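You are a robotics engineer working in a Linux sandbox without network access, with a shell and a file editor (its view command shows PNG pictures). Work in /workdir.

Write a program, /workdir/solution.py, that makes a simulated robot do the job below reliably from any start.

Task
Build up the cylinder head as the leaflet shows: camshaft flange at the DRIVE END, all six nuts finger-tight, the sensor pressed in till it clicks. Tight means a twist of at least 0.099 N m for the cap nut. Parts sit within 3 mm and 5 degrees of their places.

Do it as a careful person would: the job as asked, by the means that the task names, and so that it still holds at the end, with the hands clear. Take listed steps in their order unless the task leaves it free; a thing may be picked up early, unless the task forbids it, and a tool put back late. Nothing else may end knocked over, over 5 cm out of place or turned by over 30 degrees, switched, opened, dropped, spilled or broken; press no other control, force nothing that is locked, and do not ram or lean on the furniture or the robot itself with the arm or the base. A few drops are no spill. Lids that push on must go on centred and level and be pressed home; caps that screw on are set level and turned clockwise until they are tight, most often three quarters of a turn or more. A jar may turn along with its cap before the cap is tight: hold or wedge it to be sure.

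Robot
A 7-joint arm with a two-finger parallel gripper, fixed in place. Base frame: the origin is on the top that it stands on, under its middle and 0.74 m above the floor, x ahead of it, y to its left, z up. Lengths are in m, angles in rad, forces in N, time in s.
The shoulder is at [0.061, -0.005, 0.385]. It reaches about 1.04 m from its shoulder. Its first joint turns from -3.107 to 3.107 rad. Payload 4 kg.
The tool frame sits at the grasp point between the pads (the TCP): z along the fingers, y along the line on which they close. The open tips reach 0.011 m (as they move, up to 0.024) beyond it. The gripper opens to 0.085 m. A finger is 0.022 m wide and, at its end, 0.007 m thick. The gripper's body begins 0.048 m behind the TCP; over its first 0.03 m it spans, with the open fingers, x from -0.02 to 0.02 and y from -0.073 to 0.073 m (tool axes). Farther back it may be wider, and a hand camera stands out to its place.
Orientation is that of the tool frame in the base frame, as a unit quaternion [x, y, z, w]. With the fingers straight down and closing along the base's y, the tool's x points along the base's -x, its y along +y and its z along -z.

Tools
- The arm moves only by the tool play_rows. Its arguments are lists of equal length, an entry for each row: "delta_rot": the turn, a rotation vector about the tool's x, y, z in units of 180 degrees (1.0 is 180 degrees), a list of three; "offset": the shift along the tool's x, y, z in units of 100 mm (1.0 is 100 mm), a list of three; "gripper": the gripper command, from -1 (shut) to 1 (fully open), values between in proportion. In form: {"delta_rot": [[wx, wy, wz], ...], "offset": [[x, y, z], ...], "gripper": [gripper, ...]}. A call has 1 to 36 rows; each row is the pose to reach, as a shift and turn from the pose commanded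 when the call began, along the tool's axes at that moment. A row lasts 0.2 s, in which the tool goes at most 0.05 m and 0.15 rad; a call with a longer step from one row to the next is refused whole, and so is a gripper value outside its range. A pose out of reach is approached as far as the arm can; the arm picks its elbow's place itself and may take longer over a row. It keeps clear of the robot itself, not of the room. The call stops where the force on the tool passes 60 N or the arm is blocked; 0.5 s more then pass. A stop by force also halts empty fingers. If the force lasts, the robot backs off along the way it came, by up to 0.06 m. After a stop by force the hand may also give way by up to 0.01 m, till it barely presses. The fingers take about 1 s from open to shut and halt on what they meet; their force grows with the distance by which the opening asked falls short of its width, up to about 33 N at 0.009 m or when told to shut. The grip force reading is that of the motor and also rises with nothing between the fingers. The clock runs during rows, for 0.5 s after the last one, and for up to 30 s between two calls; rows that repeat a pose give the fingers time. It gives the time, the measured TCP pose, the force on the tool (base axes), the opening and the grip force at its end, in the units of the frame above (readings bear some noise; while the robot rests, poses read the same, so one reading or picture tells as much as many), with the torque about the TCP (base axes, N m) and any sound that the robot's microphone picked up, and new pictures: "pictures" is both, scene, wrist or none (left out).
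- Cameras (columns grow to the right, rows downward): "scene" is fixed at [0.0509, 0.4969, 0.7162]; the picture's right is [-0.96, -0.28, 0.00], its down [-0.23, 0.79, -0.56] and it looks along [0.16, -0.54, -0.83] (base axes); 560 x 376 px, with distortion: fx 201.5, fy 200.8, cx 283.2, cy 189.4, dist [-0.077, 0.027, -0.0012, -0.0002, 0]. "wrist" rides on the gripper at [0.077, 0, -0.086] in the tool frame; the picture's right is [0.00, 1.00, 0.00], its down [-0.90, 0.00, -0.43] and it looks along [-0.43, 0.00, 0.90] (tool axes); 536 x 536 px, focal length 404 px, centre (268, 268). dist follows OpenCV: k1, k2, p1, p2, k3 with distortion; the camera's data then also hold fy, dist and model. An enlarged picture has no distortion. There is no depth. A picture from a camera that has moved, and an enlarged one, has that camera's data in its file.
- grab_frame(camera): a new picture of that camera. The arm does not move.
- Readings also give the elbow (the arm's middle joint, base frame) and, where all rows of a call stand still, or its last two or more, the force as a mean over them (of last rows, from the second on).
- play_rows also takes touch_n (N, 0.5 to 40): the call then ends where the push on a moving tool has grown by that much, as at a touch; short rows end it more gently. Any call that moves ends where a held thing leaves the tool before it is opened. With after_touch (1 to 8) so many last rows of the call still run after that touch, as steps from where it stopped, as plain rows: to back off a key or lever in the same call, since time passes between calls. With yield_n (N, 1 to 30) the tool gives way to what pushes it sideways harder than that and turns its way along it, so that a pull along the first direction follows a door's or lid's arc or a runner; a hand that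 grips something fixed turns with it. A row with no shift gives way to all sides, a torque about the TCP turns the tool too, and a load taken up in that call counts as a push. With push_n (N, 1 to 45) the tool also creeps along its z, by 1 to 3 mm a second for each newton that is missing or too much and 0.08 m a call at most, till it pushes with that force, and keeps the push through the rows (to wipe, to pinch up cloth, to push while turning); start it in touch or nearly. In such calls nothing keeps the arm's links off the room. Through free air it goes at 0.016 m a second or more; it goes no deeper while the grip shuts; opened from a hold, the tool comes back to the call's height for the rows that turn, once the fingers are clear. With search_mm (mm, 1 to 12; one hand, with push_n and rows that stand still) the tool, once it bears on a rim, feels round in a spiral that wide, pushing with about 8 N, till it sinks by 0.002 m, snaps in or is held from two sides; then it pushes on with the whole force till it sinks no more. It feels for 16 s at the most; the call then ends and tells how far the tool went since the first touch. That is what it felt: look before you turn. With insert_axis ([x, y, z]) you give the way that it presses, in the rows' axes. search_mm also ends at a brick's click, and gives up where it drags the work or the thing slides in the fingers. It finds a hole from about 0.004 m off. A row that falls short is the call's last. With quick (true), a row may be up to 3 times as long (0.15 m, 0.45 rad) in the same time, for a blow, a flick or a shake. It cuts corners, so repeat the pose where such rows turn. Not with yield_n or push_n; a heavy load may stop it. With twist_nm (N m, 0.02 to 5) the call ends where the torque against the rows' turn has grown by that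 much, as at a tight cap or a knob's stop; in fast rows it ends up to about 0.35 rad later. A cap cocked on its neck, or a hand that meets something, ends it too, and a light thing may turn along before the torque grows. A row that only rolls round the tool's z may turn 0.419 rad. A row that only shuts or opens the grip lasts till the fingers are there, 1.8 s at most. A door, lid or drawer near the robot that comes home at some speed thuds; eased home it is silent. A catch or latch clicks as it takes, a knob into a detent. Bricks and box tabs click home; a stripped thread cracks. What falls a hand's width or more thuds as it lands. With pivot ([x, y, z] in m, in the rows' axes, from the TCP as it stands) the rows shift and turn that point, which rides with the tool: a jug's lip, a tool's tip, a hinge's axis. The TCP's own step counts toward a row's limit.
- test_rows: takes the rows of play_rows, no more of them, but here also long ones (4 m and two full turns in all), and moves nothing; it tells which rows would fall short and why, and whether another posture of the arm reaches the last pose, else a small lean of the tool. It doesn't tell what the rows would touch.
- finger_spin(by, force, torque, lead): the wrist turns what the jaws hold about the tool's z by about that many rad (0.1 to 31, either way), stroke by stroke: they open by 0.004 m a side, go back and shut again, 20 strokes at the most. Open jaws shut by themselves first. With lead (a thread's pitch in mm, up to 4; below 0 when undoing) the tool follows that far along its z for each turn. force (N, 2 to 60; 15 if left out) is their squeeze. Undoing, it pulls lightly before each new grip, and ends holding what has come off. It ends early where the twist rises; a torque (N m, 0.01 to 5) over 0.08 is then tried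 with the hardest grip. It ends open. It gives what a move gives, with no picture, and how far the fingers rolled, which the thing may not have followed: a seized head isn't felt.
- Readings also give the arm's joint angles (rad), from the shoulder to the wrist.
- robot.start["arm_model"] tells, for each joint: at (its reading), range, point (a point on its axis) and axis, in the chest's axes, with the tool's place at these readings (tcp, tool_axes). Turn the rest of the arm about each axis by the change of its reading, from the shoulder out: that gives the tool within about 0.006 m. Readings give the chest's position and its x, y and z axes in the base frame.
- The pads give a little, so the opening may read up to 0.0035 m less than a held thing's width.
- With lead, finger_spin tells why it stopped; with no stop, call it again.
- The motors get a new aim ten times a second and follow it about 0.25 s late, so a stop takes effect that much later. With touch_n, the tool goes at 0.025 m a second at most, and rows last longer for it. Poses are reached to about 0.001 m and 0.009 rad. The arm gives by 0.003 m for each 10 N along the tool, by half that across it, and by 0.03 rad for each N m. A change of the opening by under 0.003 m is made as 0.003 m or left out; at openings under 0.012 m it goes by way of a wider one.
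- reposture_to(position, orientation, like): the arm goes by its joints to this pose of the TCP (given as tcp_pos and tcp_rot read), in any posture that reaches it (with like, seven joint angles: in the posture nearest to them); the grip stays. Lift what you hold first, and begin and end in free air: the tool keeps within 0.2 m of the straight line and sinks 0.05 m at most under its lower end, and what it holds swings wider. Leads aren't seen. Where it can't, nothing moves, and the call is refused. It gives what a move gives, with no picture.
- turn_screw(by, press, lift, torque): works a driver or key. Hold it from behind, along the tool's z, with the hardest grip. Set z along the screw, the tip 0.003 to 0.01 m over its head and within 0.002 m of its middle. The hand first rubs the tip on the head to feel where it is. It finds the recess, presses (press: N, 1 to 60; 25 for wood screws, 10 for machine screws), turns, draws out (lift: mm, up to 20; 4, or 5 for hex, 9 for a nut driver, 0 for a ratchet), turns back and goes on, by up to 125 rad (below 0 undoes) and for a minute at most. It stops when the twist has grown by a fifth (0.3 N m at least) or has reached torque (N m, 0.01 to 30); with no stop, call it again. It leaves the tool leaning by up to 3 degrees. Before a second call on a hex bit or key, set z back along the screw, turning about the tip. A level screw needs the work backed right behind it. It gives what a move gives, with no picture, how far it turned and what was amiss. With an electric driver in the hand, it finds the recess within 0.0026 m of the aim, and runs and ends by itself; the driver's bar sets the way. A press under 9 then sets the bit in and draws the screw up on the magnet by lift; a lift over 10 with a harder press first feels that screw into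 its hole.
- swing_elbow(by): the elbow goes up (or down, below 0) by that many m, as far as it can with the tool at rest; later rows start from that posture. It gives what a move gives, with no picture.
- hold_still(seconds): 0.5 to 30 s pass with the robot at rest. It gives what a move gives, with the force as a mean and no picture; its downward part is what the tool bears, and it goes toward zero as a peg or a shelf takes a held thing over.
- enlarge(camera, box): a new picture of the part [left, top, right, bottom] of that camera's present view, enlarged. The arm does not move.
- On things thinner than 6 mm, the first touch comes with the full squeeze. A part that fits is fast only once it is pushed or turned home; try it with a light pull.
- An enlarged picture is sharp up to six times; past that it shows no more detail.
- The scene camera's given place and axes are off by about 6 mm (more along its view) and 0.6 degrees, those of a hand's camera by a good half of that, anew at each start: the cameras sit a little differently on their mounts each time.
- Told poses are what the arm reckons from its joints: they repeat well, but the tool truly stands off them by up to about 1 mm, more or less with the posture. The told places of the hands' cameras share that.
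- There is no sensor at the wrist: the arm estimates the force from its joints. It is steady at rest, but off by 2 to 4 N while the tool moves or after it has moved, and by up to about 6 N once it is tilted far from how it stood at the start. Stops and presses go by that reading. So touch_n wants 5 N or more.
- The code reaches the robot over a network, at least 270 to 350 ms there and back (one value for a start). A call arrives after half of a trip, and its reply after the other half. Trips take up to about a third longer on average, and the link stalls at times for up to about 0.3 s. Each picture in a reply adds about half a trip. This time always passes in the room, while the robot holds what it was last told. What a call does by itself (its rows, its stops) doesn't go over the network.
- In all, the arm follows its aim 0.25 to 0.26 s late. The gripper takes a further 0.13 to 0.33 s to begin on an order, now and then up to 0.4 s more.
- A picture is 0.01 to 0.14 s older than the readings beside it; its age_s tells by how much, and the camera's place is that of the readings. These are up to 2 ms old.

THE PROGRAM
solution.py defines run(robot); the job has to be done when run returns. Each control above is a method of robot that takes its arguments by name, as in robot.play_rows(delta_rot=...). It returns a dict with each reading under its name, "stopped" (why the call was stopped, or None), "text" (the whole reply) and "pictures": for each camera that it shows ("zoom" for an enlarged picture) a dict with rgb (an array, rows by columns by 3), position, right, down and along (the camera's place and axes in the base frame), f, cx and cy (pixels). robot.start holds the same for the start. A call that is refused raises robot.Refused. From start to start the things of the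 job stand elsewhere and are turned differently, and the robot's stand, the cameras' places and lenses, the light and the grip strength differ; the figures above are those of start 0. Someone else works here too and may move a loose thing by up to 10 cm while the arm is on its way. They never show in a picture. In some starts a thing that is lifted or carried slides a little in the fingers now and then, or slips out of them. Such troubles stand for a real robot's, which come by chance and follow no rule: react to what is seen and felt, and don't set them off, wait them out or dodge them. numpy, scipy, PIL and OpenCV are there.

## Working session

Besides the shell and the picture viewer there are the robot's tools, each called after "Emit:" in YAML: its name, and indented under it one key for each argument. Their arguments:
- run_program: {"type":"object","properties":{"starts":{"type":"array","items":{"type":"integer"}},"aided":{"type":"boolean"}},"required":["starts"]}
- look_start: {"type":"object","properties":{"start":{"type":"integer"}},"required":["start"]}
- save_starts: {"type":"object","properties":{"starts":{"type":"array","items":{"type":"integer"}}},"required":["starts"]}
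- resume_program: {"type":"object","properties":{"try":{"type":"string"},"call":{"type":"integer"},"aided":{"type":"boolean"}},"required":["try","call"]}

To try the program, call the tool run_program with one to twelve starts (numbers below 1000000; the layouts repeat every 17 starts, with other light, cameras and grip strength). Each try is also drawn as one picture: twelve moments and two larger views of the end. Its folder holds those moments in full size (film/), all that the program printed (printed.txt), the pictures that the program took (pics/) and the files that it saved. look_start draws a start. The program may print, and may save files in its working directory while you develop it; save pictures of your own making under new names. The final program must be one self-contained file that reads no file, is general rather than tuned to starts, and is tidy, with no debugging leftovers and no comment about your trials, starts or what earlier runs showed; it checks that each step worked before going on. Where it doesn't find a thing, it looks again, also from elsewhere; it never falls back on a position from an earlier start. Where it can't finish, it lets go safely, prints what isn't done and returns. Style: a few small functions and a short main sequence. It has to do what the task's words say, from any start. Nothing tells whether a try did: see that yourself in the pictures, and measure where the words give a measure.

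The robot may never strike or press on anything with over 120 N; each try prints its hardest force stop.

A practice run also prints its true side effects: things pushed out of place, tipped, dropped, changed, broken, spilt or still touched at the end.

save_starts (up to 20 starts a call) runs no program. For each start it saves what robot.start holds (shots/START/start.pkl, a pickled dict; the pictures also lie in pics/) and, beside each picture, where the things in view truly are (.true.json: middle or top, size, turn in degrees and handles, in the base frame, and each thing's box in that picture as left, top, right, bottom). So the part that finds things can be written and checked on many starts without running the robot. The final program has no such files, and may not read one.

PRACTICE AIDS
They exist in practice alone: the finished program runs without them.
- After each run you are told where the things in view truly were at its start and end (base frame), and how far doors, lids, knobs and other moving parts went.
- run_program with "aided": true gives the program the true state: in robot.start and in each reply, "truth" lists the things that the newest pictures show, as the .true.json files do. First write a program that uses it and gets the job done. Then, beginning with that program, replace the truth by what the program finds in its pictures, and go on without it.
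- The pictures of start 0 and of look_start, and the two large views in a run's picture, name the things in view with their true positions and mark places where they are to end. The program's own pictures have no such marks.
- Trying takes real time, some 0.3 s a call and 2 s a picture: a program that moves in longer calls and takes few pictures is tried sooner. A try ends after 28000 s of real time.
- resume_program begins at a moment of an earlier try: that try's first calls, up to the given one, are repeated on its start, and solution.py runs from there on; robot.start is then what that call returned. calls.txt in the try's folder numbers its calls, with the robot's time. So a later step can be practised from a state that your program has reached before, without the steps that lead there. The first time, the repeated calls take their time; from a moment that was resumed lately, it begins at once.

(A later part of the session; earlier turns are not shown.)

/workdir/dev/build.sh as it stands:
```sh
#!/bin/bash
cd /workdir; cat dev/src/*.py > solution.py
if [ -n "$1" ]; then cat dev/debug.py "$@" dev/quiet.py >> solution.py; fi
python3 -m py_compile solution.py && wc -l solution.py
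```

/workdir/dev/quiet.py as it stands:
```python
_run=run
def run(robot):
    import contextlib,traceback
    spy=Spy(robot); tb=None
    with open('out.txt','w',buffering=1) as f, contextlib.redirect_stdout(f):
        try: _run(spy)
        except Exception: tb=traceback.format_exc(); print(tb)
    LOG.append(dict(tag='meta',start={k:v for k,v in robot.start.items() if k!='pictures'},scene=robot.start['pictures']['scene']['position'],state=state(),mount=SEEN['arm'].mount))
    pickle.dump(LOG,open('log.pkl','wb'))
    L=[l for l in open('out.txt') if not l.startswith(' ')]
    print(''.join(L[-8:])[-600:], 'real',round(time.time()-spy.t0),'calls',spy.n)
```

Emit:
run_program:
  starts: [102,120,155,107,117,119,137,172,124,134,110,114]

```text
start 102: the program ran to its end; ended at 1795 s after 751 calls; force stops 0; side effects: none; picture: runs/043_start102/film.png
truly, at the start (base frame, m): bucket tappet middle [0.505, -0.169, 0.016], turned -159.0 degrees; bucket tappet middle [0.389, -0.349, 0.013], turned -80.0 degrees; bucket tappet middle [0.433, -0.19, 0.016], turned -93.0 degrees; bucket tappet middle [0.312, -0.278, 0.016], turned -126.0 degrees; bucket tappet middle [0.276, -0.184, 0.016], turned 174.0 degrees; bucket tappet middle [0.54, -0.277, 0.013], turned 99.0 degrees; bucket tappet middle [0.366, -0.203, 0.016], turned 55.0 degrees; bucket tappet middle [0.452, -0.247, 0.016], turned 88.0 degrees; camshaft middle [0.487, 0.121, 0.034], turned 86.0 degrees; bearing cap middle [0.506, 0.462, 0.014], turned -74.0 degrees; bearing cap middle [0.279, 0.572, 0.014], turned -102.0 degrees; bearing cap middle [0.464, 0.544, 0.014], turned 39.0 degrees; cap nut middle [0.419, 0.482, 0.009], turned -143.0 degrees; cap nut middle [0.317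, 0.482, 0.009], turned -24.0 degrees; cap nut middle [0.306, 0.519, 0.009], turned 104.0 degrees; cap nut middle [0.295, 0.638, 0.006], turned -93.0 degrees
truly, at the end (base frame, m): bucket tappet middle [0.325, 0.272, 0.092], turned -80.0 degrees; bucket tappet middle [0.325, 0.2, 0.092], turned -143.0 degrees; bucket tappet middle [0.325, 0.308, 0.092], turned 174.0 degrees; bucket tappet middle [0.325, 0.236, 0.092], turned -123.0 degrees; camshaft middle [0.325, 0.147, 0.131], turned 90.0 degrees; bearing cap middle [0.325, 0.348, 0.142], turned 90.0 degrees; bearing cap middle [0.325, 0.161, 0.142], turned -90.0 degrees; bearing cap middle [0.325, -0.028, 0.142], turned -90.0 degrees; cap nut middle [0.351, -0.028, 0.159], turned 148.0 degrees; cap nut middle [0.351, 0.16, 0.159], turned -3.0 degrees; cap nut middle [0.299, -0.028, 0.159], turned 78.0 degrees; cap nut middle [0.351, 0.348, 0.159], turned -62.0 degrees; cap nut middle [0.299, 0.348, 0.159], turned -73.0 degrees; camshaft sensor middle [0.279, 0.29, 0.102], turned 33.0 degrees; cylinder head leaflet middle [0.032, 0.478, 0.133], turned 82.0 degrees; camshaft rest middle [0.487, 0.132, 0.019], turned 86.0 degrees
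the bearing cap is not where it was; trying again
The cylinder head is built up.
 real 1896 calls 751

start 120: the program ran to its end; ended at 1825 s after 757 calls; force stops 0; side effects: none; picture: runs/043_start120/film.png
truly, at the start (base frame, m): bucket tappet middle [0.36, -0.146, 0.016], turned -60.0 degrees; bucket tappet middle [0.498, -0.02, 0.013], turned 10.0 degrees; bucket tappet middle [0.499, -0.193, 0.013], turned 151.0 degrees; bucket tappet middle [0.427, -0.122, 0.016], turned 80.0 degrees; bucket tappet middle [0.383, -0.271, 0.013], turned -2.0 degrees; bucket tappet middle [0.285, -0.314, 0.013], turned -40.0 degrees; bucket tappet middle [0.172, 0.243, 0.013], turned -22.0 degrees; bucket tappet middle [0.145, -0.138, 0.013], turned -25.0 degrees; camshaft middle [0.393, 0.177, 0.034], turned 86.0 degrees; bearing cap middle [0.306, 0.686, 0.013], turned 124.0 degrees; bearing cap middle [0.098, 0.549, 0.011], turned 0.0 degrees; bearing cap middle [0.359, 0.536, 0.014], turned 172.0 degrees; cap nut middle [0.315, 0.445, 0.006], turned -127.0 degrees; cap nut middle [0.259, 0.493, 0.009], turned 175.0 degrees; cap nut middle [0.245, 0.535, 0.009], turned -104.0 degrees; cap nut middle [0.313, 0.532, 0.009], turned -76.0 degrees
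truly, at the end (base frame, m): bucket tappet middle [0.275, 0.286, 0.092], turned 131.0 degrees; bucket tappet middle [0.275, 0.098, 0.092], turned -175.0 degrees; bucket tappet middle [0.275, 0.25, 0.092], turned 146.0 degrees; bucket tappet middle [0.275, 0.322, 0.092], turned -101.0 degrees; bucket tappet middle [0.274, 0.358, 0.092], turned -98.0 degrees; camshaft middle [0.275, 0.198, 0.131], turned 90.0 degrees; bearing cap middle [0.275, 0.398, 0.142], turned 90.0 degrees; bearing cap middle [0.275, 0.022, 0.142], turned 90.0 degrees; bearing cap middle [0.275, 0.211, 0.142], turned -90.0 degrees; cap nut middle [0.249, 0.398, 0.159], turned -131.0 degrees; cap nut middle [0.301, 0.21, 0.159], turned 89.0 degrees; cap nut middle [0.301, 0.398, 0.159], turned 0.0 degrees; cap nut middle [0.249, 0.21, 0.159], turned -72.0 degrees; cap nut middle [0.249, 0.022, 0.159], turned 78.0 degrees; cap nut middle [0.301, 0.022, 0.159], turned 28.0 degrees; camshaft sensor middle [0.229, 0.34, 0.102], turned 36.0 degrees
The cylinder head is built up.
 real 1898 calls 757

start 155: the program ran to its end; ended at 1928 s after 743 calls; force stops 0; side effects: none; picture: runs/043_start155/film.png
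truly, at the start (base frame, m): bucket tappet middle [0.313, -0.142, 0.016], turned 110.0 degrees; bucket tappet middle [0.245, -0.166, 0.016], turned -172.0 degrees; bucket tappet middle [0.382, -0.226, 0.016], turned 163.0 degrees; bucket tappet middle [0.141, -0.119, 0.013], turned 46.0 degrees; bucket tappet middle [0.446, -0.327, 0.013], turned 39.0 degrees; bucket tappet middle [0.285, -0.238, 0.016], turned 20.0 degrees; bucket tappet middle [0.172, -0.318, 0.013], turned -23.0 degrees; camshaft middle [0.409, 0.182, 0.034], turned 89.0 degrees; bearing cap middle [0.384, 0.729, 0.011], turned -10.0 degrees; bearing cap middle [0.423, 0.504, 0.014], turned 154.0 degrees; bearing cap middle [0.17, 0.428, 0.011], turned 167.0 degrees; cap nut middle [0.223, 0.693, 0.006], turned -173.0 degrees; camshaft sensor middle [0.194, 0.156, 0.011], turned -36.0 degrees
truly, at the end (base frame, m): bucket tappet middle [0.275, 0.286, 0.092], turned -147.0 degrees; bucket tappet middle [0.275, 0.062, 0.092], turned -52.0 degrees; bucket tappet middle [0.275, 0.358, 0.092], turned -29.0 degrees; bucket tappet middle [0.274, 0.25, 0.092], turned 124.0 degrees; bucket tappet middle [0.275, 0.322, 0.092], turned 0.0 degrees; bucket tappet middle [0.274, 0.098, 0.092], turned 100.0 degrees; camshaft middle [0.275, 0.197, 0.131], turned 90.0 degrees; bearing cap middle [0.275, 0.211, 0.142], turned 90.0 degrees; bearing cap middle [0.274, 0.023, 0.142], turned -90.0 degrees; bearing cap middle [0.275, 0.399, 0.142], turned 90.0 degrees; cap nut middle [0.249, 0.398, 0.159], turned 107.0 degrees; cap nut middle [0.301, 0.21, 0.159], turned -123.0 degrees; cap nut middle [0.249, 0.022, 0.159], turned -43.0 degrees; cap nut middle [0.301, 0.398, 0.159], turned 177.0 degrees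; camshaft sensor middle [0.229, 0.34, 0.102], turned -11.0 degrees; cylinder head leaflet middle [0.002, 0.467, 0.133], turned 82.0 degrees
The cylinder head is built up.
 real 1977 calls 743

start 107: the program ran to its end; ended at 2025 s after 847 calls; force stops 0; side effects: none; picture: runs/043_start107/film.png
truly, at the start (base frame, m): bucket tappet middle [0.35, -0.085, 0.016], turned 35.0 degrees; bucket tappet middle [0.349, -0.184, 0.016], turned -6.0 degrees; bucket tappet middle [0.356, -0.279, 0.013], turned -125.0 degrees; bucket tappet middle [0.408, -0.023, 0.013], turned 139.0 degrees; bucket tappet middle [0.306, -0.265, 0.013], turned 1.0 degrees; bucket tappet middle [0.195, -0.11, 0.014], turned -38.0 degrees; bucket tappet middle [0.242, -0.255, 0.015], turned 90.0 degrees; camshaft middle [0.502, 0.21, 0.021], turned 92.0 degrees; bearing cap middle [0.359, 0.44, 0.013], turned 10.0 degrees; bearing cap middle [0.288, 0.679, 0.013], turned 148.0 degrees; bearing cap middle [0.189, 0.5, 0.011], turned -5.0 degrees; cap nut middle [0.401, 0.441, 0.006], turned -21.0 degrees; cap nut middle [0.367, 0.653, 0.009], turned -81.0 degrees; cap nut middle [0.247, 0.592, 0.009], turned 172.0 degrees; camshaft sensor middle [0.389, 0.087, 0.011], turned -38.0 degrees; camshaft rest middle [0.44, 0.211, 0.019], turned 90.0 degrees
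truly, at the end (base frame, m): bucket tappet middle [0.275, 0.321, 0.092], turned 169.0 degrees; bucket tappet middle [0.275, 0.062, 0.092], turned 130.0 degrees; bucket tappet middle [0.275, 0.098, 0.092], turned -34.0 degrees; bucket tappet middle [0.275, 0.358, 0.092], turned -150.0 degrees; bucket tappet middle [0.275, 0.25, 0.092], turned 50.0 degrees; bucket tappet middle [0.275, 0.286, 0.092], turned 65.0 degrees; bucket tappet middle [0.275, 0.134, 0.092], turned -153.0 degrees; camshaft middle [0.275, 0.197, 0.131], turned 90.0 degrees; bearing cap middle [0.274, 0.398, 0.142], turned 90.0 degrees; bearing cap middle [0.275, 0.211, 0.142], turned 90.0 degrees; bearing cap middle [0.275, 0.022, 0.142], turned -90.0 degrees; cap nut middle [0.301, 0.398, 0.159], turned -148.0 degrees; cap nut middle [0.249, 0.398, 0.159], turned 20.0 degrees; cap nut middle [0.249, 0.21, 0.159], turned -39.0 degrees; cap nut middle [0.301, 0.022, 0.159], turned 151.0 degrees; cap nut middle [0.301, 0.21, 0.159], turned -149.0 degrees
the tappet slipped out of the fingers; trying again
the nut slipped out of the fingers; trying again
the nut slipped out of the fingers; trying again
The cylinder head is built up.
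 real 2017 calls 847

start 117: the program ran to its end; ended at 1795 s after 712 calls; force stops 0; side effects: none; picture: runs/043_start117/film.png
truly, at the start (base frame, m): bucket tappet middle [0.468, -0.135, 0.016], turned -94.0 degrees; bucket tappet middle [0.399, -0.065, 0.016], turned 16.0 degrees; bucket tappet middle [0.433, -0.306, 0.013], turned 105.0 degrees; bucket tappet middle [0.36, -0.164, 0.016], turned -143.0 degrees; bucket tappet middle [0.539, 0.116, 0.013], turned -103.0 degrees; bucket tappet middle [0.196, -0.138, 0.013], turned -25.0 degrees; bucket tappet middle [0.28, -0.193, 0.016], turned -123.0 degrees; bucket tappet middle [0.334, -0.276, 0.013], turned -97.0 degrees; camshaft middle [0.466, 0.189, 0.034], turned 92.0 degrees; bearing cap middle [0.393, 0.452, 0.012], turned -93.0 degrees; bearing cap middle [0.466, 0.567, 0.014], turned 177.0 degrees; bearing cap middle [0.503, 0.686, 0.011], turned -73.0 degrees; cap nut middle [0.411, 0.517, 0.009], turned -34.0 degrees; cap nut middle [0.296, 0.485, 0.009], turned -132.0 degrees; cap nut middle [0.416, 0.574, 0.009], turned 83.0 degrees; cap nut middle [0.309, 0.589, 0.009], turned -67.0 degrees
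truly, at the end (base frame, m): bucket tappet middle [0.325, 0.358, 0.092], turned 120.0 degrees; bucket tappet middle [0.325, 0.25, 0.092], turned -165.0 degrees; bucket tappet middle [0.325, 0.322, 0.092], turned 3.0 degrees; bucket tappet middle [0.325, 0.286, 0.092], turned 11.0 degrees; camshaft middle [0.325, 0.198, 0.131], turned 90.0 degrees; bearing cap middle [0.324, 0.398, 0.142], turned -90.0 degrees; bearing cap middle [0.325, 0.022, 0.142], turned 90.0 degrees; bearing cap middle [0.324, 0.21, 0.142], turned 90.0 degrees; cap nut middle [0.351, 0.398, 0.159], turned 56.0 degrees; cap nut middle [0.299, 0.21, 0.159], turned 135.0 degrees; cap nut middle [0.351, 0.21, 0.159], turned 57.0 degrees; cap nut middle [0.299, 0.398, 0.159], turned -15.0 degrees; cap nut middle [0.351, 0.022, 0.159], turned -64.0 degrees; cap nut middle [0.299, 0.022, 0.159], turned -45.0 degrees; camshaft sensor middle [0.279, 0.34, 0.102], turned 21.0 degrees; cylinder head leaflet middle [0.002, 0.463, 0.133], turned 74.0 degrees
The cylinder head is built up.
 real 1885 calls 712

start 119: the program ran to its end; ended at 1950 s after 839 calls; force stops 0; side effects: none; picture: runs/043_start119/film.png
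truly, at the start (base frame, m): bucket tappet middle [0.505, -0.169, 0.016], turned -159.0 degrees; bucket tappet middle [0.389, -0.349, 0.013], turned -80.0 degrees; bucket tappet middle [0.433, -0.19, 0.016], turned -93.0 degrees; bucket tappet middle [0.312, -0.278, 0.016], turned -126.0 degrees; bucket tappet middle [0.276, -0.184, 0.016], turned 174.0 degrees; bucket tappet middle [0.54, -0.277, 0.013], turned 99.0 degrees; bucket tappet middle [0.366, -0.203, 0.016], turned 55.0 degrees; bucket tappet middle [0.452, -0.247, 0.016], turned 88.0 degrees; camshaft middle [0.487, 0.121, 0.034], turned 86.0 degrees; bearing cap middle [0.506, 0.462, 0.014], turned -74.0 degrees; bearing cap middle [0.279, 0.572, 0.014], turned -102.0 degrees; bearing cap middle [0.464, 0.544, 0.014], turned 39.0 degrees; cap nut middle [0.419, 0.482, 0.009], turned -143.0 degrees; cap nut middle [0.317, 0.482, 0.009], turned -24.0 degrees; cap nut middle [0.306, 0.519, 0.009], turned 104.0 degrees; cap nut middle [0.295, 0.638, 0.006], turned -93.0 degrees
truly, at the end (base frame, m): bucket tappet middle [0.325, 0.012, 0.092], turned 1.0 degrees; bucket tappet middle [0.325, 0.084, 0.092], turned -138.0 degrees; bucket tappet middle [0.325, 0.2, 0.092], turned -5.0 degrees; bucket tappet middle [0.325, 0.272, 0.092], turned -68.0 degrees; bucket tappet middle [0.325, 0.047, 0.092], turned -124.0 degrees; bucket tappet middle [0.325, 0.308, 0.092], turned -155.0 degrees; bucket tappet middle [0.325, 0.236, 0.092], turned -154.0 degrees; camshaft middle [0.325, 0.147, 0.131], turned 90.0 degrees; bearing cap middle [0.325, -0.028, 0.142], turned -90.0 degrees; bearing cap middle [0.325, 0.161, 0.142], turned -90.0 degrees; bearing cap middle [0.325, 0.348, 0.142], turned 90.0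 degrees; cap nut middle [0.351, 0.16, 0.159], turned 149.0 degrees; cap nut middle [0.351, -0.028, 0.159], turned -89.0 degrees; cap nut middle [0.299, -0.028, 0.159], turned 18.0 degrees; cap nut middle [0.351, 0.348, 0.159], turned -150.0 degrees; cap nut middle [0.299, 0.348, 0.159], turned -70.0 degrees
the tappet did not come up with the fingers; trying again
the sensor slipped out of the fingers; trying again
The cylinder head is built up.
 real 1953 calls 839

start 137: the program ran to its end; ended at 1985 s after 811 calls; force stops 0; side effects: none; picture: runs/043_start137/film.png
truly, at the start (base frame, m): bucket tappet middle [0.36, -0.146, 0.016], turned -60.0 degrees; bucket tappet middle [0.498, -0.02, 0.013], turned 10.0 degrees; bucket tappet middle [0.499, -0.193, 0.013], turned 151.0 degrees; bucket tappet middle [0.427, -0.122, 0.016], turned 80.0 degrees; bucket tappet middle [0.383, -0.271, 0.013], turned -2.0 degrees; bucket tappet middle [0.285, -0.314, 0.013], turned -40.0 degrees; bucket tappet middle [0.172, 0.243, 0.013], turned -22.0 degrees; bucket tappet middle [0.145, -0.138, 0.013], turned -25.0 degrees; camshaft middle [0.393, 0.177, 0.034], turned 86.0 degrees; bearing cap middle [0.306, 0.686, 0.013], turned 124.0 degrees; bearing cap middle [0.098, 0.549, 0.011], turned 0.0 degrees; bearing cap middle [0.359, 0.536, 0.014], turned 172.0 degrees; cap nut middle [0.259, 0.493, 0.009], turned 175.0 degrees; cap nut middle [0.245, 0.535, 0.009], turned -104.0 degrees; cap nut middle [0.313, 0.532, 0.009], turned -76.0 degrees; cap nut middle [0.251, 0.622, 0.009], turned 171.0 degrees
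truly, at the end (base frame, m): bucket tappet middle [0.275, 0.098, 0.092], turned 41.0 degrees; bucket tappet middle [0.275, 0.286, 0.092], turned -98.0 degrees; bucket tappet middle [0.275, 0.062, 0.092], turned 169.0 degrees; bucket tappet middle [0.275, 0.25, 0.092], turned 148.0 degrees; bucket tappet middle [0.275, 0.134, 0.092], turned 140.0 degrees; bucket tappet middle [0.275, 0.322, 0.092], turned -103.0 degrees; bucket tappet middle [0.274, 0.358, 0.092], turned -100.0 degrees; camshaft middle [0.275, 0.198, 0.131], turned 90.0 degrees; bearing cap middle [0.275, 0.398, 0.142], turned -90.0 degrees; bearing cap middle [0.274, 0.022, 0.142], turned 90.0 degrees; bearing cap middle [0.275, 0.211, 0.142], turned -90.0 degrees; cap nut middle [0.249, 0.398, 0.159], turned -131.0 degrees; cap nut middle [0.301, 0.21, 0.159], turned 89.0 degrees; cap nut middle [0.301, 0.022, 0.159], turned 148.0 degrees; cap nut middle [0.249, 0.21, 0.159], turned -12.0 degrees; cap nut middle [0.301, 0.398, 0.159], turned 178.0 degrees
the sensor is not where it was; trying again
The cylinder head is built up.
 real 2058 calls 811

start 172: the program ran to its end; ended at 2005 s after 814 calls; force stops 0; side effects: none; picture: runs/043_start172/film.png
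truly, at the start (base frame, m): bucket tappet middle [0.313, -0.142, 0.016], turned 110.0 degrees; bucket tappet middle [0.245, -0.166, 0.016], turned -172.0 degrees; bucket tappet middle [0.382, -0.226, 0.016], turned 163.0 degrees; bucket tappet middle [0.141, -0.119, 0.013], turned 46.0 degrees; bucket tappet middle [0.446, -0.327, 0.013], turned 39.0 degrees; bucket tappet middle [0.285, -0.238, 0.016], turned 20.0 degrees; bucket tappet middle [0.172, -0.318, 0.013], turned -23.0 degrees; camshaft middle [0.409, 0.182, 0.034], turned 89.0 degrees; bearing cap middle [0.384, 0.729, 0.011], turned -10.0 degrees; bearing cap middle [0.423, 0.504, 0.014], turned 154.0 degrees; bearing cap middle [0.17, 0.428, 0.011], turned 167.0 degrees; cap nut middle [0.338, 0.535, 0.009], turned 132.0 degrees; cap nut middle [0.247, 0.568, 0.009], turned 144.0 degrees; cap nut middle [0.393, 0.575, 0.009], turned -180.0 degrees; cap nut middle [0.311, 0.613, 0.009], turned -13.0 degrees; cap nut middle [0.353, 0.595, 0.009], turned -138.0 degrees
truly, at the end (base frame, m): bucket tappet middle [0.275, 0.286, 0.092], turned -115.0 degrees; bucket tappet middle [0.275, 0.098, 0.092], turned -38.0 degrees; bucket tappet middle [0.275, 0.062, 0.092], turned -62.0 degrees; bucket tappet middle [0.275, 0.358, 0.092], turned -30.0 degrees; bucket tappet middle [0.275, 0.25, 0.092], turned 138.0 degrees; bucket tappet middle [0.275, 0.322, 0.092], turned -2.0 degrees; camshaft middle [0.275, 0.197, 0.131], turned 90.0 degrees; bearing cap middle [0.275, 0.211, 0.142], turned 90.0 degrees; bearing cap middle [0.275, 0.022, 0.142], turned -90.0 degrees; bearing cap middle [0.275, 0.398, 0.142], turned 90.0 degrees; cap nut middle [0.249, 0.022, 0.159], turned 75.0 degrees; cap nut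 middle [0.249, 0.398, 0.159], turned -137.0 degrees; cap nut middle [0.301, 0.21, 0.159], turned 115.0 degrees; cap nut middle [0.301, 0.398, 0.159], turned 173.0 degrees; camshaft sensor middle [0.229, 0.34, 0.102], turned -12.0 degrees; cylinder head leaflet middle [0.002, 0.467, 0.133], turned 82.0 degrees
The cylinder head is built up.
 real 2064 calls 814

start 124: the program ran to its end; ended at 1745 s after 733 calls; force stops 0; side effects: none; picture: runs/043_start124/film.png
truly, at the start (base frame, m): bucket tappet middle [0.35, -0.085, 0.016], turned 35.0 degrees; bucket tappet middle [0.349, -0.184, 0.016], turned -6.0 degrees; bucket tappet middle [0.356, -0.279, 0.013], turned -125.0 degrees; bucket tappet middle [0.408, -0.023, 0.013], turned 139.0 degrees; bucket tappet middle [0.443, -0.273, 0.013], turned -67.0 degrees; bucket tappet middle [0.306, -0.265, 0.013], turned 1.0 degrees; bucket tappet middle [0.195, -0.11, 0.014], turned -38.0 degrees; bucket tappet middle [0.242, -0.255, 0.015], turned 90.0 degrees; camshaft middle [0.502, 0.21, 0.021], turned 93.0 degrees; bearing cap middle [0.359, 0.441, 0.013], turned 10.0 degrees; bearing cap middle [0.288, 0.679, 0.013], turned 148.0 degrees; bearing cap middle [0.189, 0.5, 0.011], turned -5.0 degrees; camshaft sensor middle [0.389, 0.087, 0.011], turned -38.0 degrees; camshaft rest middle [0.44, 0.211, 0.019], turned 90.0 degrees
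truly, at the end (base frame, m): bucket tappet middle [0.275, 0.322, 0.092], turned 155.0 degrees; bucket tappet middle [0.275, 0.358, 0.092], turned -57.0 degrees; bucket tappet middle [0.275, 0.286, 0.092], turned 134.0 degrees; bucket tappet middle [0.275, 0.25, 0.092], turned 83.0 degrees; camshaft middle [0.275, 0.197, 0.131], turned 90.0 degrees; bearing cap middle [0.275, 0.398, 0.142], turned -90.0 degrees; bearing cap middle [0.275, 0.21, 0.142], turned -89.0 degrees; cap nut middle [0.301, 0.398, 0.159], turned -1.0 degrees; cap nut middle [0.249, 0.398, 0.159], turned 18.0 degrees; cap nut middle [0.249, 0.21, 0.159], turned -42.0 degrees; cap nut middle [0.301, 0.21, 0.159], turned -151.0 degrees; camshaft sensor middle [0.229, 0.34, 0.102], turned -37.0 degrees; cylinder head leaflet middle [-0.019, 0.54, 0.133], turned 90.0 degrees; camshaft rest middle [0.44, 0.204, 0.019], turned 91.0 degrees
The cylinder head is built up.
 real 1795 calls 733

start 134: the program ran to its end; ended at 1743 s after 700 calls; force stops 0; side effects: none; picture: runs/043_start134/film.png
truly, at the start (base frame, m): bucket tappet middle [0.468, -0.135, 0.016], turned -94.0 degrees; bucket tappet middle [0.399, -0.065, 0.016], turned 16.0 degrees; bucket tappet middle [0.433, -0.306, 0.013], turned 105.0 degrees; bucket tappet middle [0.36, -0.164, 0.016], turned -143.0 degrees; bucket tappet middle [0.539, 0.116, 0.013], turned -103.0 degrees; bucket tappet middle [0.196, -0.138, 0.013], turned -25.0 degrees; bucket tappet middle [0.28, -0.193, 0.016], turned -123.0 degrees; bucket tappet middle [0.334, -0.276, 0.013], turned -97.0 degrees; camshaft middle [0.466, 0.189, 0.034], turned 92.0 degrees; bearing cap middle [0.393, 0.452, 0.012], turned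 -93.0 degrees; bearing cap middle [0.466, 0.567, 0.014], turned 177.0 degrees; bearing cap middle [0.503, 0.686, 0.011], turned -73.0 degrees; cap nut middle [0.411, 0.517, 0.009], turned -34.0 degrees; cap nut middle [0.296, 0.485, 0.009], turned -132.0 degrees; cap nut middle [0.416, 0.574, 0.009], turned 83.0 degrees; cap nut middle [0.309, 0.589, 0.009], turned -67.0 degrees
truly, at the end (base frame, m): bucket tappet middle [0.324, 0.134, 0.092], turned 11.0 degrees; bucket tappet middle [0.325, 0.358, 0.092], turned 165.0 degrees; bucket tappet middle [0.325, 0.286, 0.092], turned -40.0 degrees; bucket tappet middle [0.325, 0.322, 0.092], turned -48.0 degrees; bucket tappet middle [0.325, 0.098, 0.092], turned 94.0 degrees; bucket tappet middle [0.325, 0.25, 0.092], turned -3.0 degrees; bucket tappet middle [0.325, 0.062, 0.092], turned -36.0 degrees; camshaft middle [0.325, 0.197, 0.131], turned 90.0 degrees; bearing cap middle [0.325, 0.398, 0.142], turned -90.0 degrees; bearing cap middle [0.325, 0.022, 0.142], turned -90.0 degrees; bearing cap middle [0.325, 0.21, 0.142], turned 89.0 degrees; cap nut middle [0.299, 0.21, 0.159], turned -103.0 degrees; cap nut middle [0.299, 0.022, 0.159], turned 155.0 degrees; cap nut middle [0.351, 0.022, 0.159], turned -92.0 degrees; cap nut middle [0.299, 0.398, 0.159], turned -73.0 degrees; cap nut middle [0.351, 0.21, 0.159], turned -72.0 degrees
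The cylinder head is built up.
 real 1839 calls 700

start 110: the program ran to its end; ended at 1719 s after 716 calls; force stops 0; side effects: none; picture: runs/043_start110/film.png
truly, at the start (base frame, m): bucket tappet middle [0.418, -0.262, 0.013], turned -104.0 degrees; bucket tappet middle [0.435, -0.099, 0.016], turned -57.0 degrees; bucket tappet middle [0.328, -0.083, 0.016], turned -120.0 degrees; bucket tappet middle [0.414, 0.023, 0.013], turned 174.0 degrees; bucket tappet middle [0.514, -0.245, 0.013], turned -21.0 degrees; bucket tappet middle [0.27, -0.265, 0.013], turned -116.0 degrees; bucket tappet middle [0.166, -0.115, 0.013], turned -45.0 degrees; bucket tappet middle [0.429, 0.164, 0.013], turned 107.0 degrees; camshaft middle [0.506, 0.246, 0.034], turned 93.0 degrees; bearing cap middle [0.242, 0.698, 0.013], turned 42.0 degrees; bearing cap middle [0.359, 0.754, 0.011], turned 178.0 degrees; bearing cap middle [0.415, 0.49, 0.013], turned 14.0 degrees; cap nut middle [0.309, 0.667, 0.009], turned 174.0 degrees; cap nut middle [0.176, 0.625, 0.006], turned -157.0 degrees; cap nut middle [0.439, 0.749, 0.006], turned -42.0 degrees; camshaft sensor middle [0.237, 0.031, 0.011], turned -132.0 degrees
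truly, at the end (base frame, m): bucket tappet middle [0.325, 0.336, 0.092], turned 17.0 degrees; bucket tappet middle [0.325, 0.408, 0.092], turned -49.0 degrees; bucket tappet middle [0.325, 0.3, 0.092], turned 77.0 degrees; bucket tappet middle [0.324, 0.372, 0.092], turned -163.0 degrees; camshaft middle [0.325, 0.247, 0.131], turned 90.0 degrees; bearing cap middle [0.325, 0.26, 0.142], turned 90.0 degrees; bearing cap middle [0.325, 0.448, 0.142], turned -90.0 degrees; cap nut middle [0.351, 0.448, 0.159], turned 150.0 degrees; cap nut middle [0.351, 0.26, 0.159], turned 180.0 degrees; cap nut middle [0.299, 0.448, 0.159], turned -39.0 degrees; camshaft sensor middle [0.279, 0.39, 0.102], turned 140.0 degrees; camshaft rest middle [0.504, 0.256, 0.019], turned 93.0 degrees; cylinder head leaflet middle [0.003, 0.619, 0.133], turned 85.0 degrees
The cylinder head is built up.
 real 1804 calls 716

start 114: the program ran to its end; ended at 1846 s after 735 calls; force stops 0; side effects: none; picture: runs/043_start114/film.png
truly, at the start (base frame, m): bucket tappet middle [0.121, -0.492, 0.013], turned 4.0 degrees; bucket tappet middle [0.274, -0.424, 0.016], turned -104.0 degrees; bucket tappet middle [0.196, -0.312, 0.016], turned -26.0 degrees; bucket tappet middle [0.248, -0.343, 0.016], turned -95.0 degrees; bucket tappet middle [0.116, -0.279, 0.016], turned -139.0 degrees; bucket tappet middle [0.052, -0.386, 0.013], turned 74.0 degrees; bucket tappet middle [0.202, -0.526, 0.013], turned 177.0 degrees; bucket tappet middle [0.146, -0.385, 0.016], turned 9.0 degrees; camshaft middle [0.513, -0.149, 0.034], turned 38.0 degrees; bearing cap middle [0.888, 0.217, 0.011], turned -111.0 degrees; bearing cap middle [0.73, 0.339, 0.011], turned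 -75.0 degrees; bearing cap middle [0.827, 0.135, 0.014], turned -8.0 degrees; cap nut middle [0.719, -0.001, 0.007], turned 144.0 degrees; cap nut middle [0.758, 0.08, 0.009], turned -94.0 degrees; camshaft sensor middle [0.268, -0.221, 0.011], turned 6.0 degrees
truly, at the end (base frame, m): bucket tappet middle [0.386, -0.075, 0.092], turned 125.0 degrees; bucket tappet middle [0.36, -0.1, 0.092], turned -27.0 degrees; bucket tappet middle [0.518, 0.058, 0.092], turned 52.0 degrees; bucket tappet middle [0.334, -0.125, 0.092], turned -3.0 degrees; bucket tappet middle [0.493, 0.033, 0.092], turned -7.0 degrees; bucket tappet middle [0.309, -0.151, 0.092], turned -136.0 degrees; bucket tappet middle [0.442, -0.018, 0.092], turned -106.0 degrees; bucket tappet middle [0.468, 0.008, 0.092], turned -173.0 degrees; camshaft middle [0.405, -0.055, 0.131], turned 45.0 degrees; bearing cap middle [0.547, 0.087, 0.142], turned 45.0 degrees; bearing cap middle [0.414, -0.047, 0.142], turned -135.0 degrees; bearing cap middle [0.28, -0.179, 0.142], turned -135.0 degrees; cap nut middle [0.528, 0.105, 0.159], turned 93.0 degrees; cap nut middle [0.432, -0.064, 0.159], turned 103.0 degrees; cap nut middle [0.299, -0.197, 0.159], turned 162.0 degrees; cap nut middle [0.565, 0.068, 0.159], turned -17.0 degrees
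the tappet slipped out of the fingers; trying again
the nut slipped out of the fingers; trying again
The cylinder head is built up.
 real 1957 calls 735
```

```bash
cd /workdir && cp -r dev/src dev/src_043 && dev/build.sh && awk 'length>120' solution.py | wc -l; python3 -m pyflakes solution.py 2>&1 | head; python3 - <<'E'
import ast,re
s=open('solution.py').read(); t=ast.parse(s)
names=[n.name for n in ast.walk(t) if isinstance(n,(ast.FunctionDef,ast.ClassDef))]+[x.id for n in t.body if isinstance(n,ast.Assign) for g in n.targets for x in ast.walk(g) if isinstance(x,ast.Name)]
print([n for n in names if len(re.findall(r'\b'+n+r'\b',s))<2 and not n.startswith('__')])
print(sorted([(n.end_lineno-n.lineno+1,n.name) for n in ast.walk(t) if isinstance(n,ast.FunctionDef)])[-5:])
E
grep -n "print(\|open(\|pickle\|truth\|import " solution.py; grep -n "#" solution.py | grep -v -- "-----" | cut -c1-150; grep -n -B1 -A0 -P '^\s+$' solution.py | head -3; python3 - <<'E'
import re
s=open('/workdir/solution.py').read()
print(len(re.findall(r'\n\n\n\n',s)), len(re.findall(r'[^\n]\n\n?(def|class|@data|@context)',re.sub(r'@\w+.*\n(?=def|class)','',s))), repr(s[-30:]))
E
```

```text
1931 solution.py
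0
python3.13: No module named pyflakes
['run']
[(22, 'guesses'), (23, 'fit_part'), (24, 'move_part'), (27, 'approach'), (28, 'best_shove')]
7:import itertools
8:from collections import Counter
9:from contextlib import contextmanager, suppress
10:from dataclasses import dataclass, field, replace
12:import cv2
13:import numpy as np
14:from scipy.optimize import least_squares
15:from scipy.spatial.transform import Rotation
1843:            print(f"{mishap}; putting it down")
1893:            print(f"{mishap}; trying again")
1926:        print("The cylinder head is built up.")
1929:        print(f"Stopped: {reason}. Not fitted: {dict(left)}")
17:# The head's frame: x runs from the drive end to the sensor end, z = 0 is the bench.
26:TIGHT_SPREAD = 0.00055  # a nut takes about 0.25 N m to force the squeezing pads apart
344:    heights: dict                               # of its origin above what it rests on
345:    yaw_span: float = 0.0                       # of the turns about z that look different
346:    paint: dict = field(default_factory=dict)   # for things that show patches better than edges
347:    least_score: float = 0.4                    # from which on the pictures bear it out
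348:    held_score: float = 0.48                    # the same, beyond doubt, between the fingers
350:    tips: dict = None                           # height of the fingertips above a grip's point
351:    turns: int = 24                             # ways round in which it goes into its place
352:    entry: float = 0.016                        # how far above its place it first meets the head
353:    slack: float = 0.006                        # how far above its place it may be let go
354:    slant: float = 0.0                          # how far its z dips when it lies on its side
1328:    hold: Pose          # the tool's pose in the thing's frame
1331:    exact: bool = True  # whether the thing will sit squarely between the pads
1332:    goal: Pose = None   # the thing's pose at the end
1333:    final: bool = False  # whether that is its seat
0 9 'ishap):\n        withdraw(arm)\n'
```

```bash
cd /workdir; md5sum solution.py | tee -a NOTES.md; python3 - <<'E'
L=open('/workdir/solution.py').read().split('\n')
for i,l in enumerate(L):
    if l.startswith(('def ','class ','@')) and not L[i-1].startswith('@') and (L[i-1] or L[i-2]) and not L[i-2].startswith('# ---'): print(i+1,l)
E
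```

```text
c754405131c3e9c7b68261b74052c08a  solution.py
```

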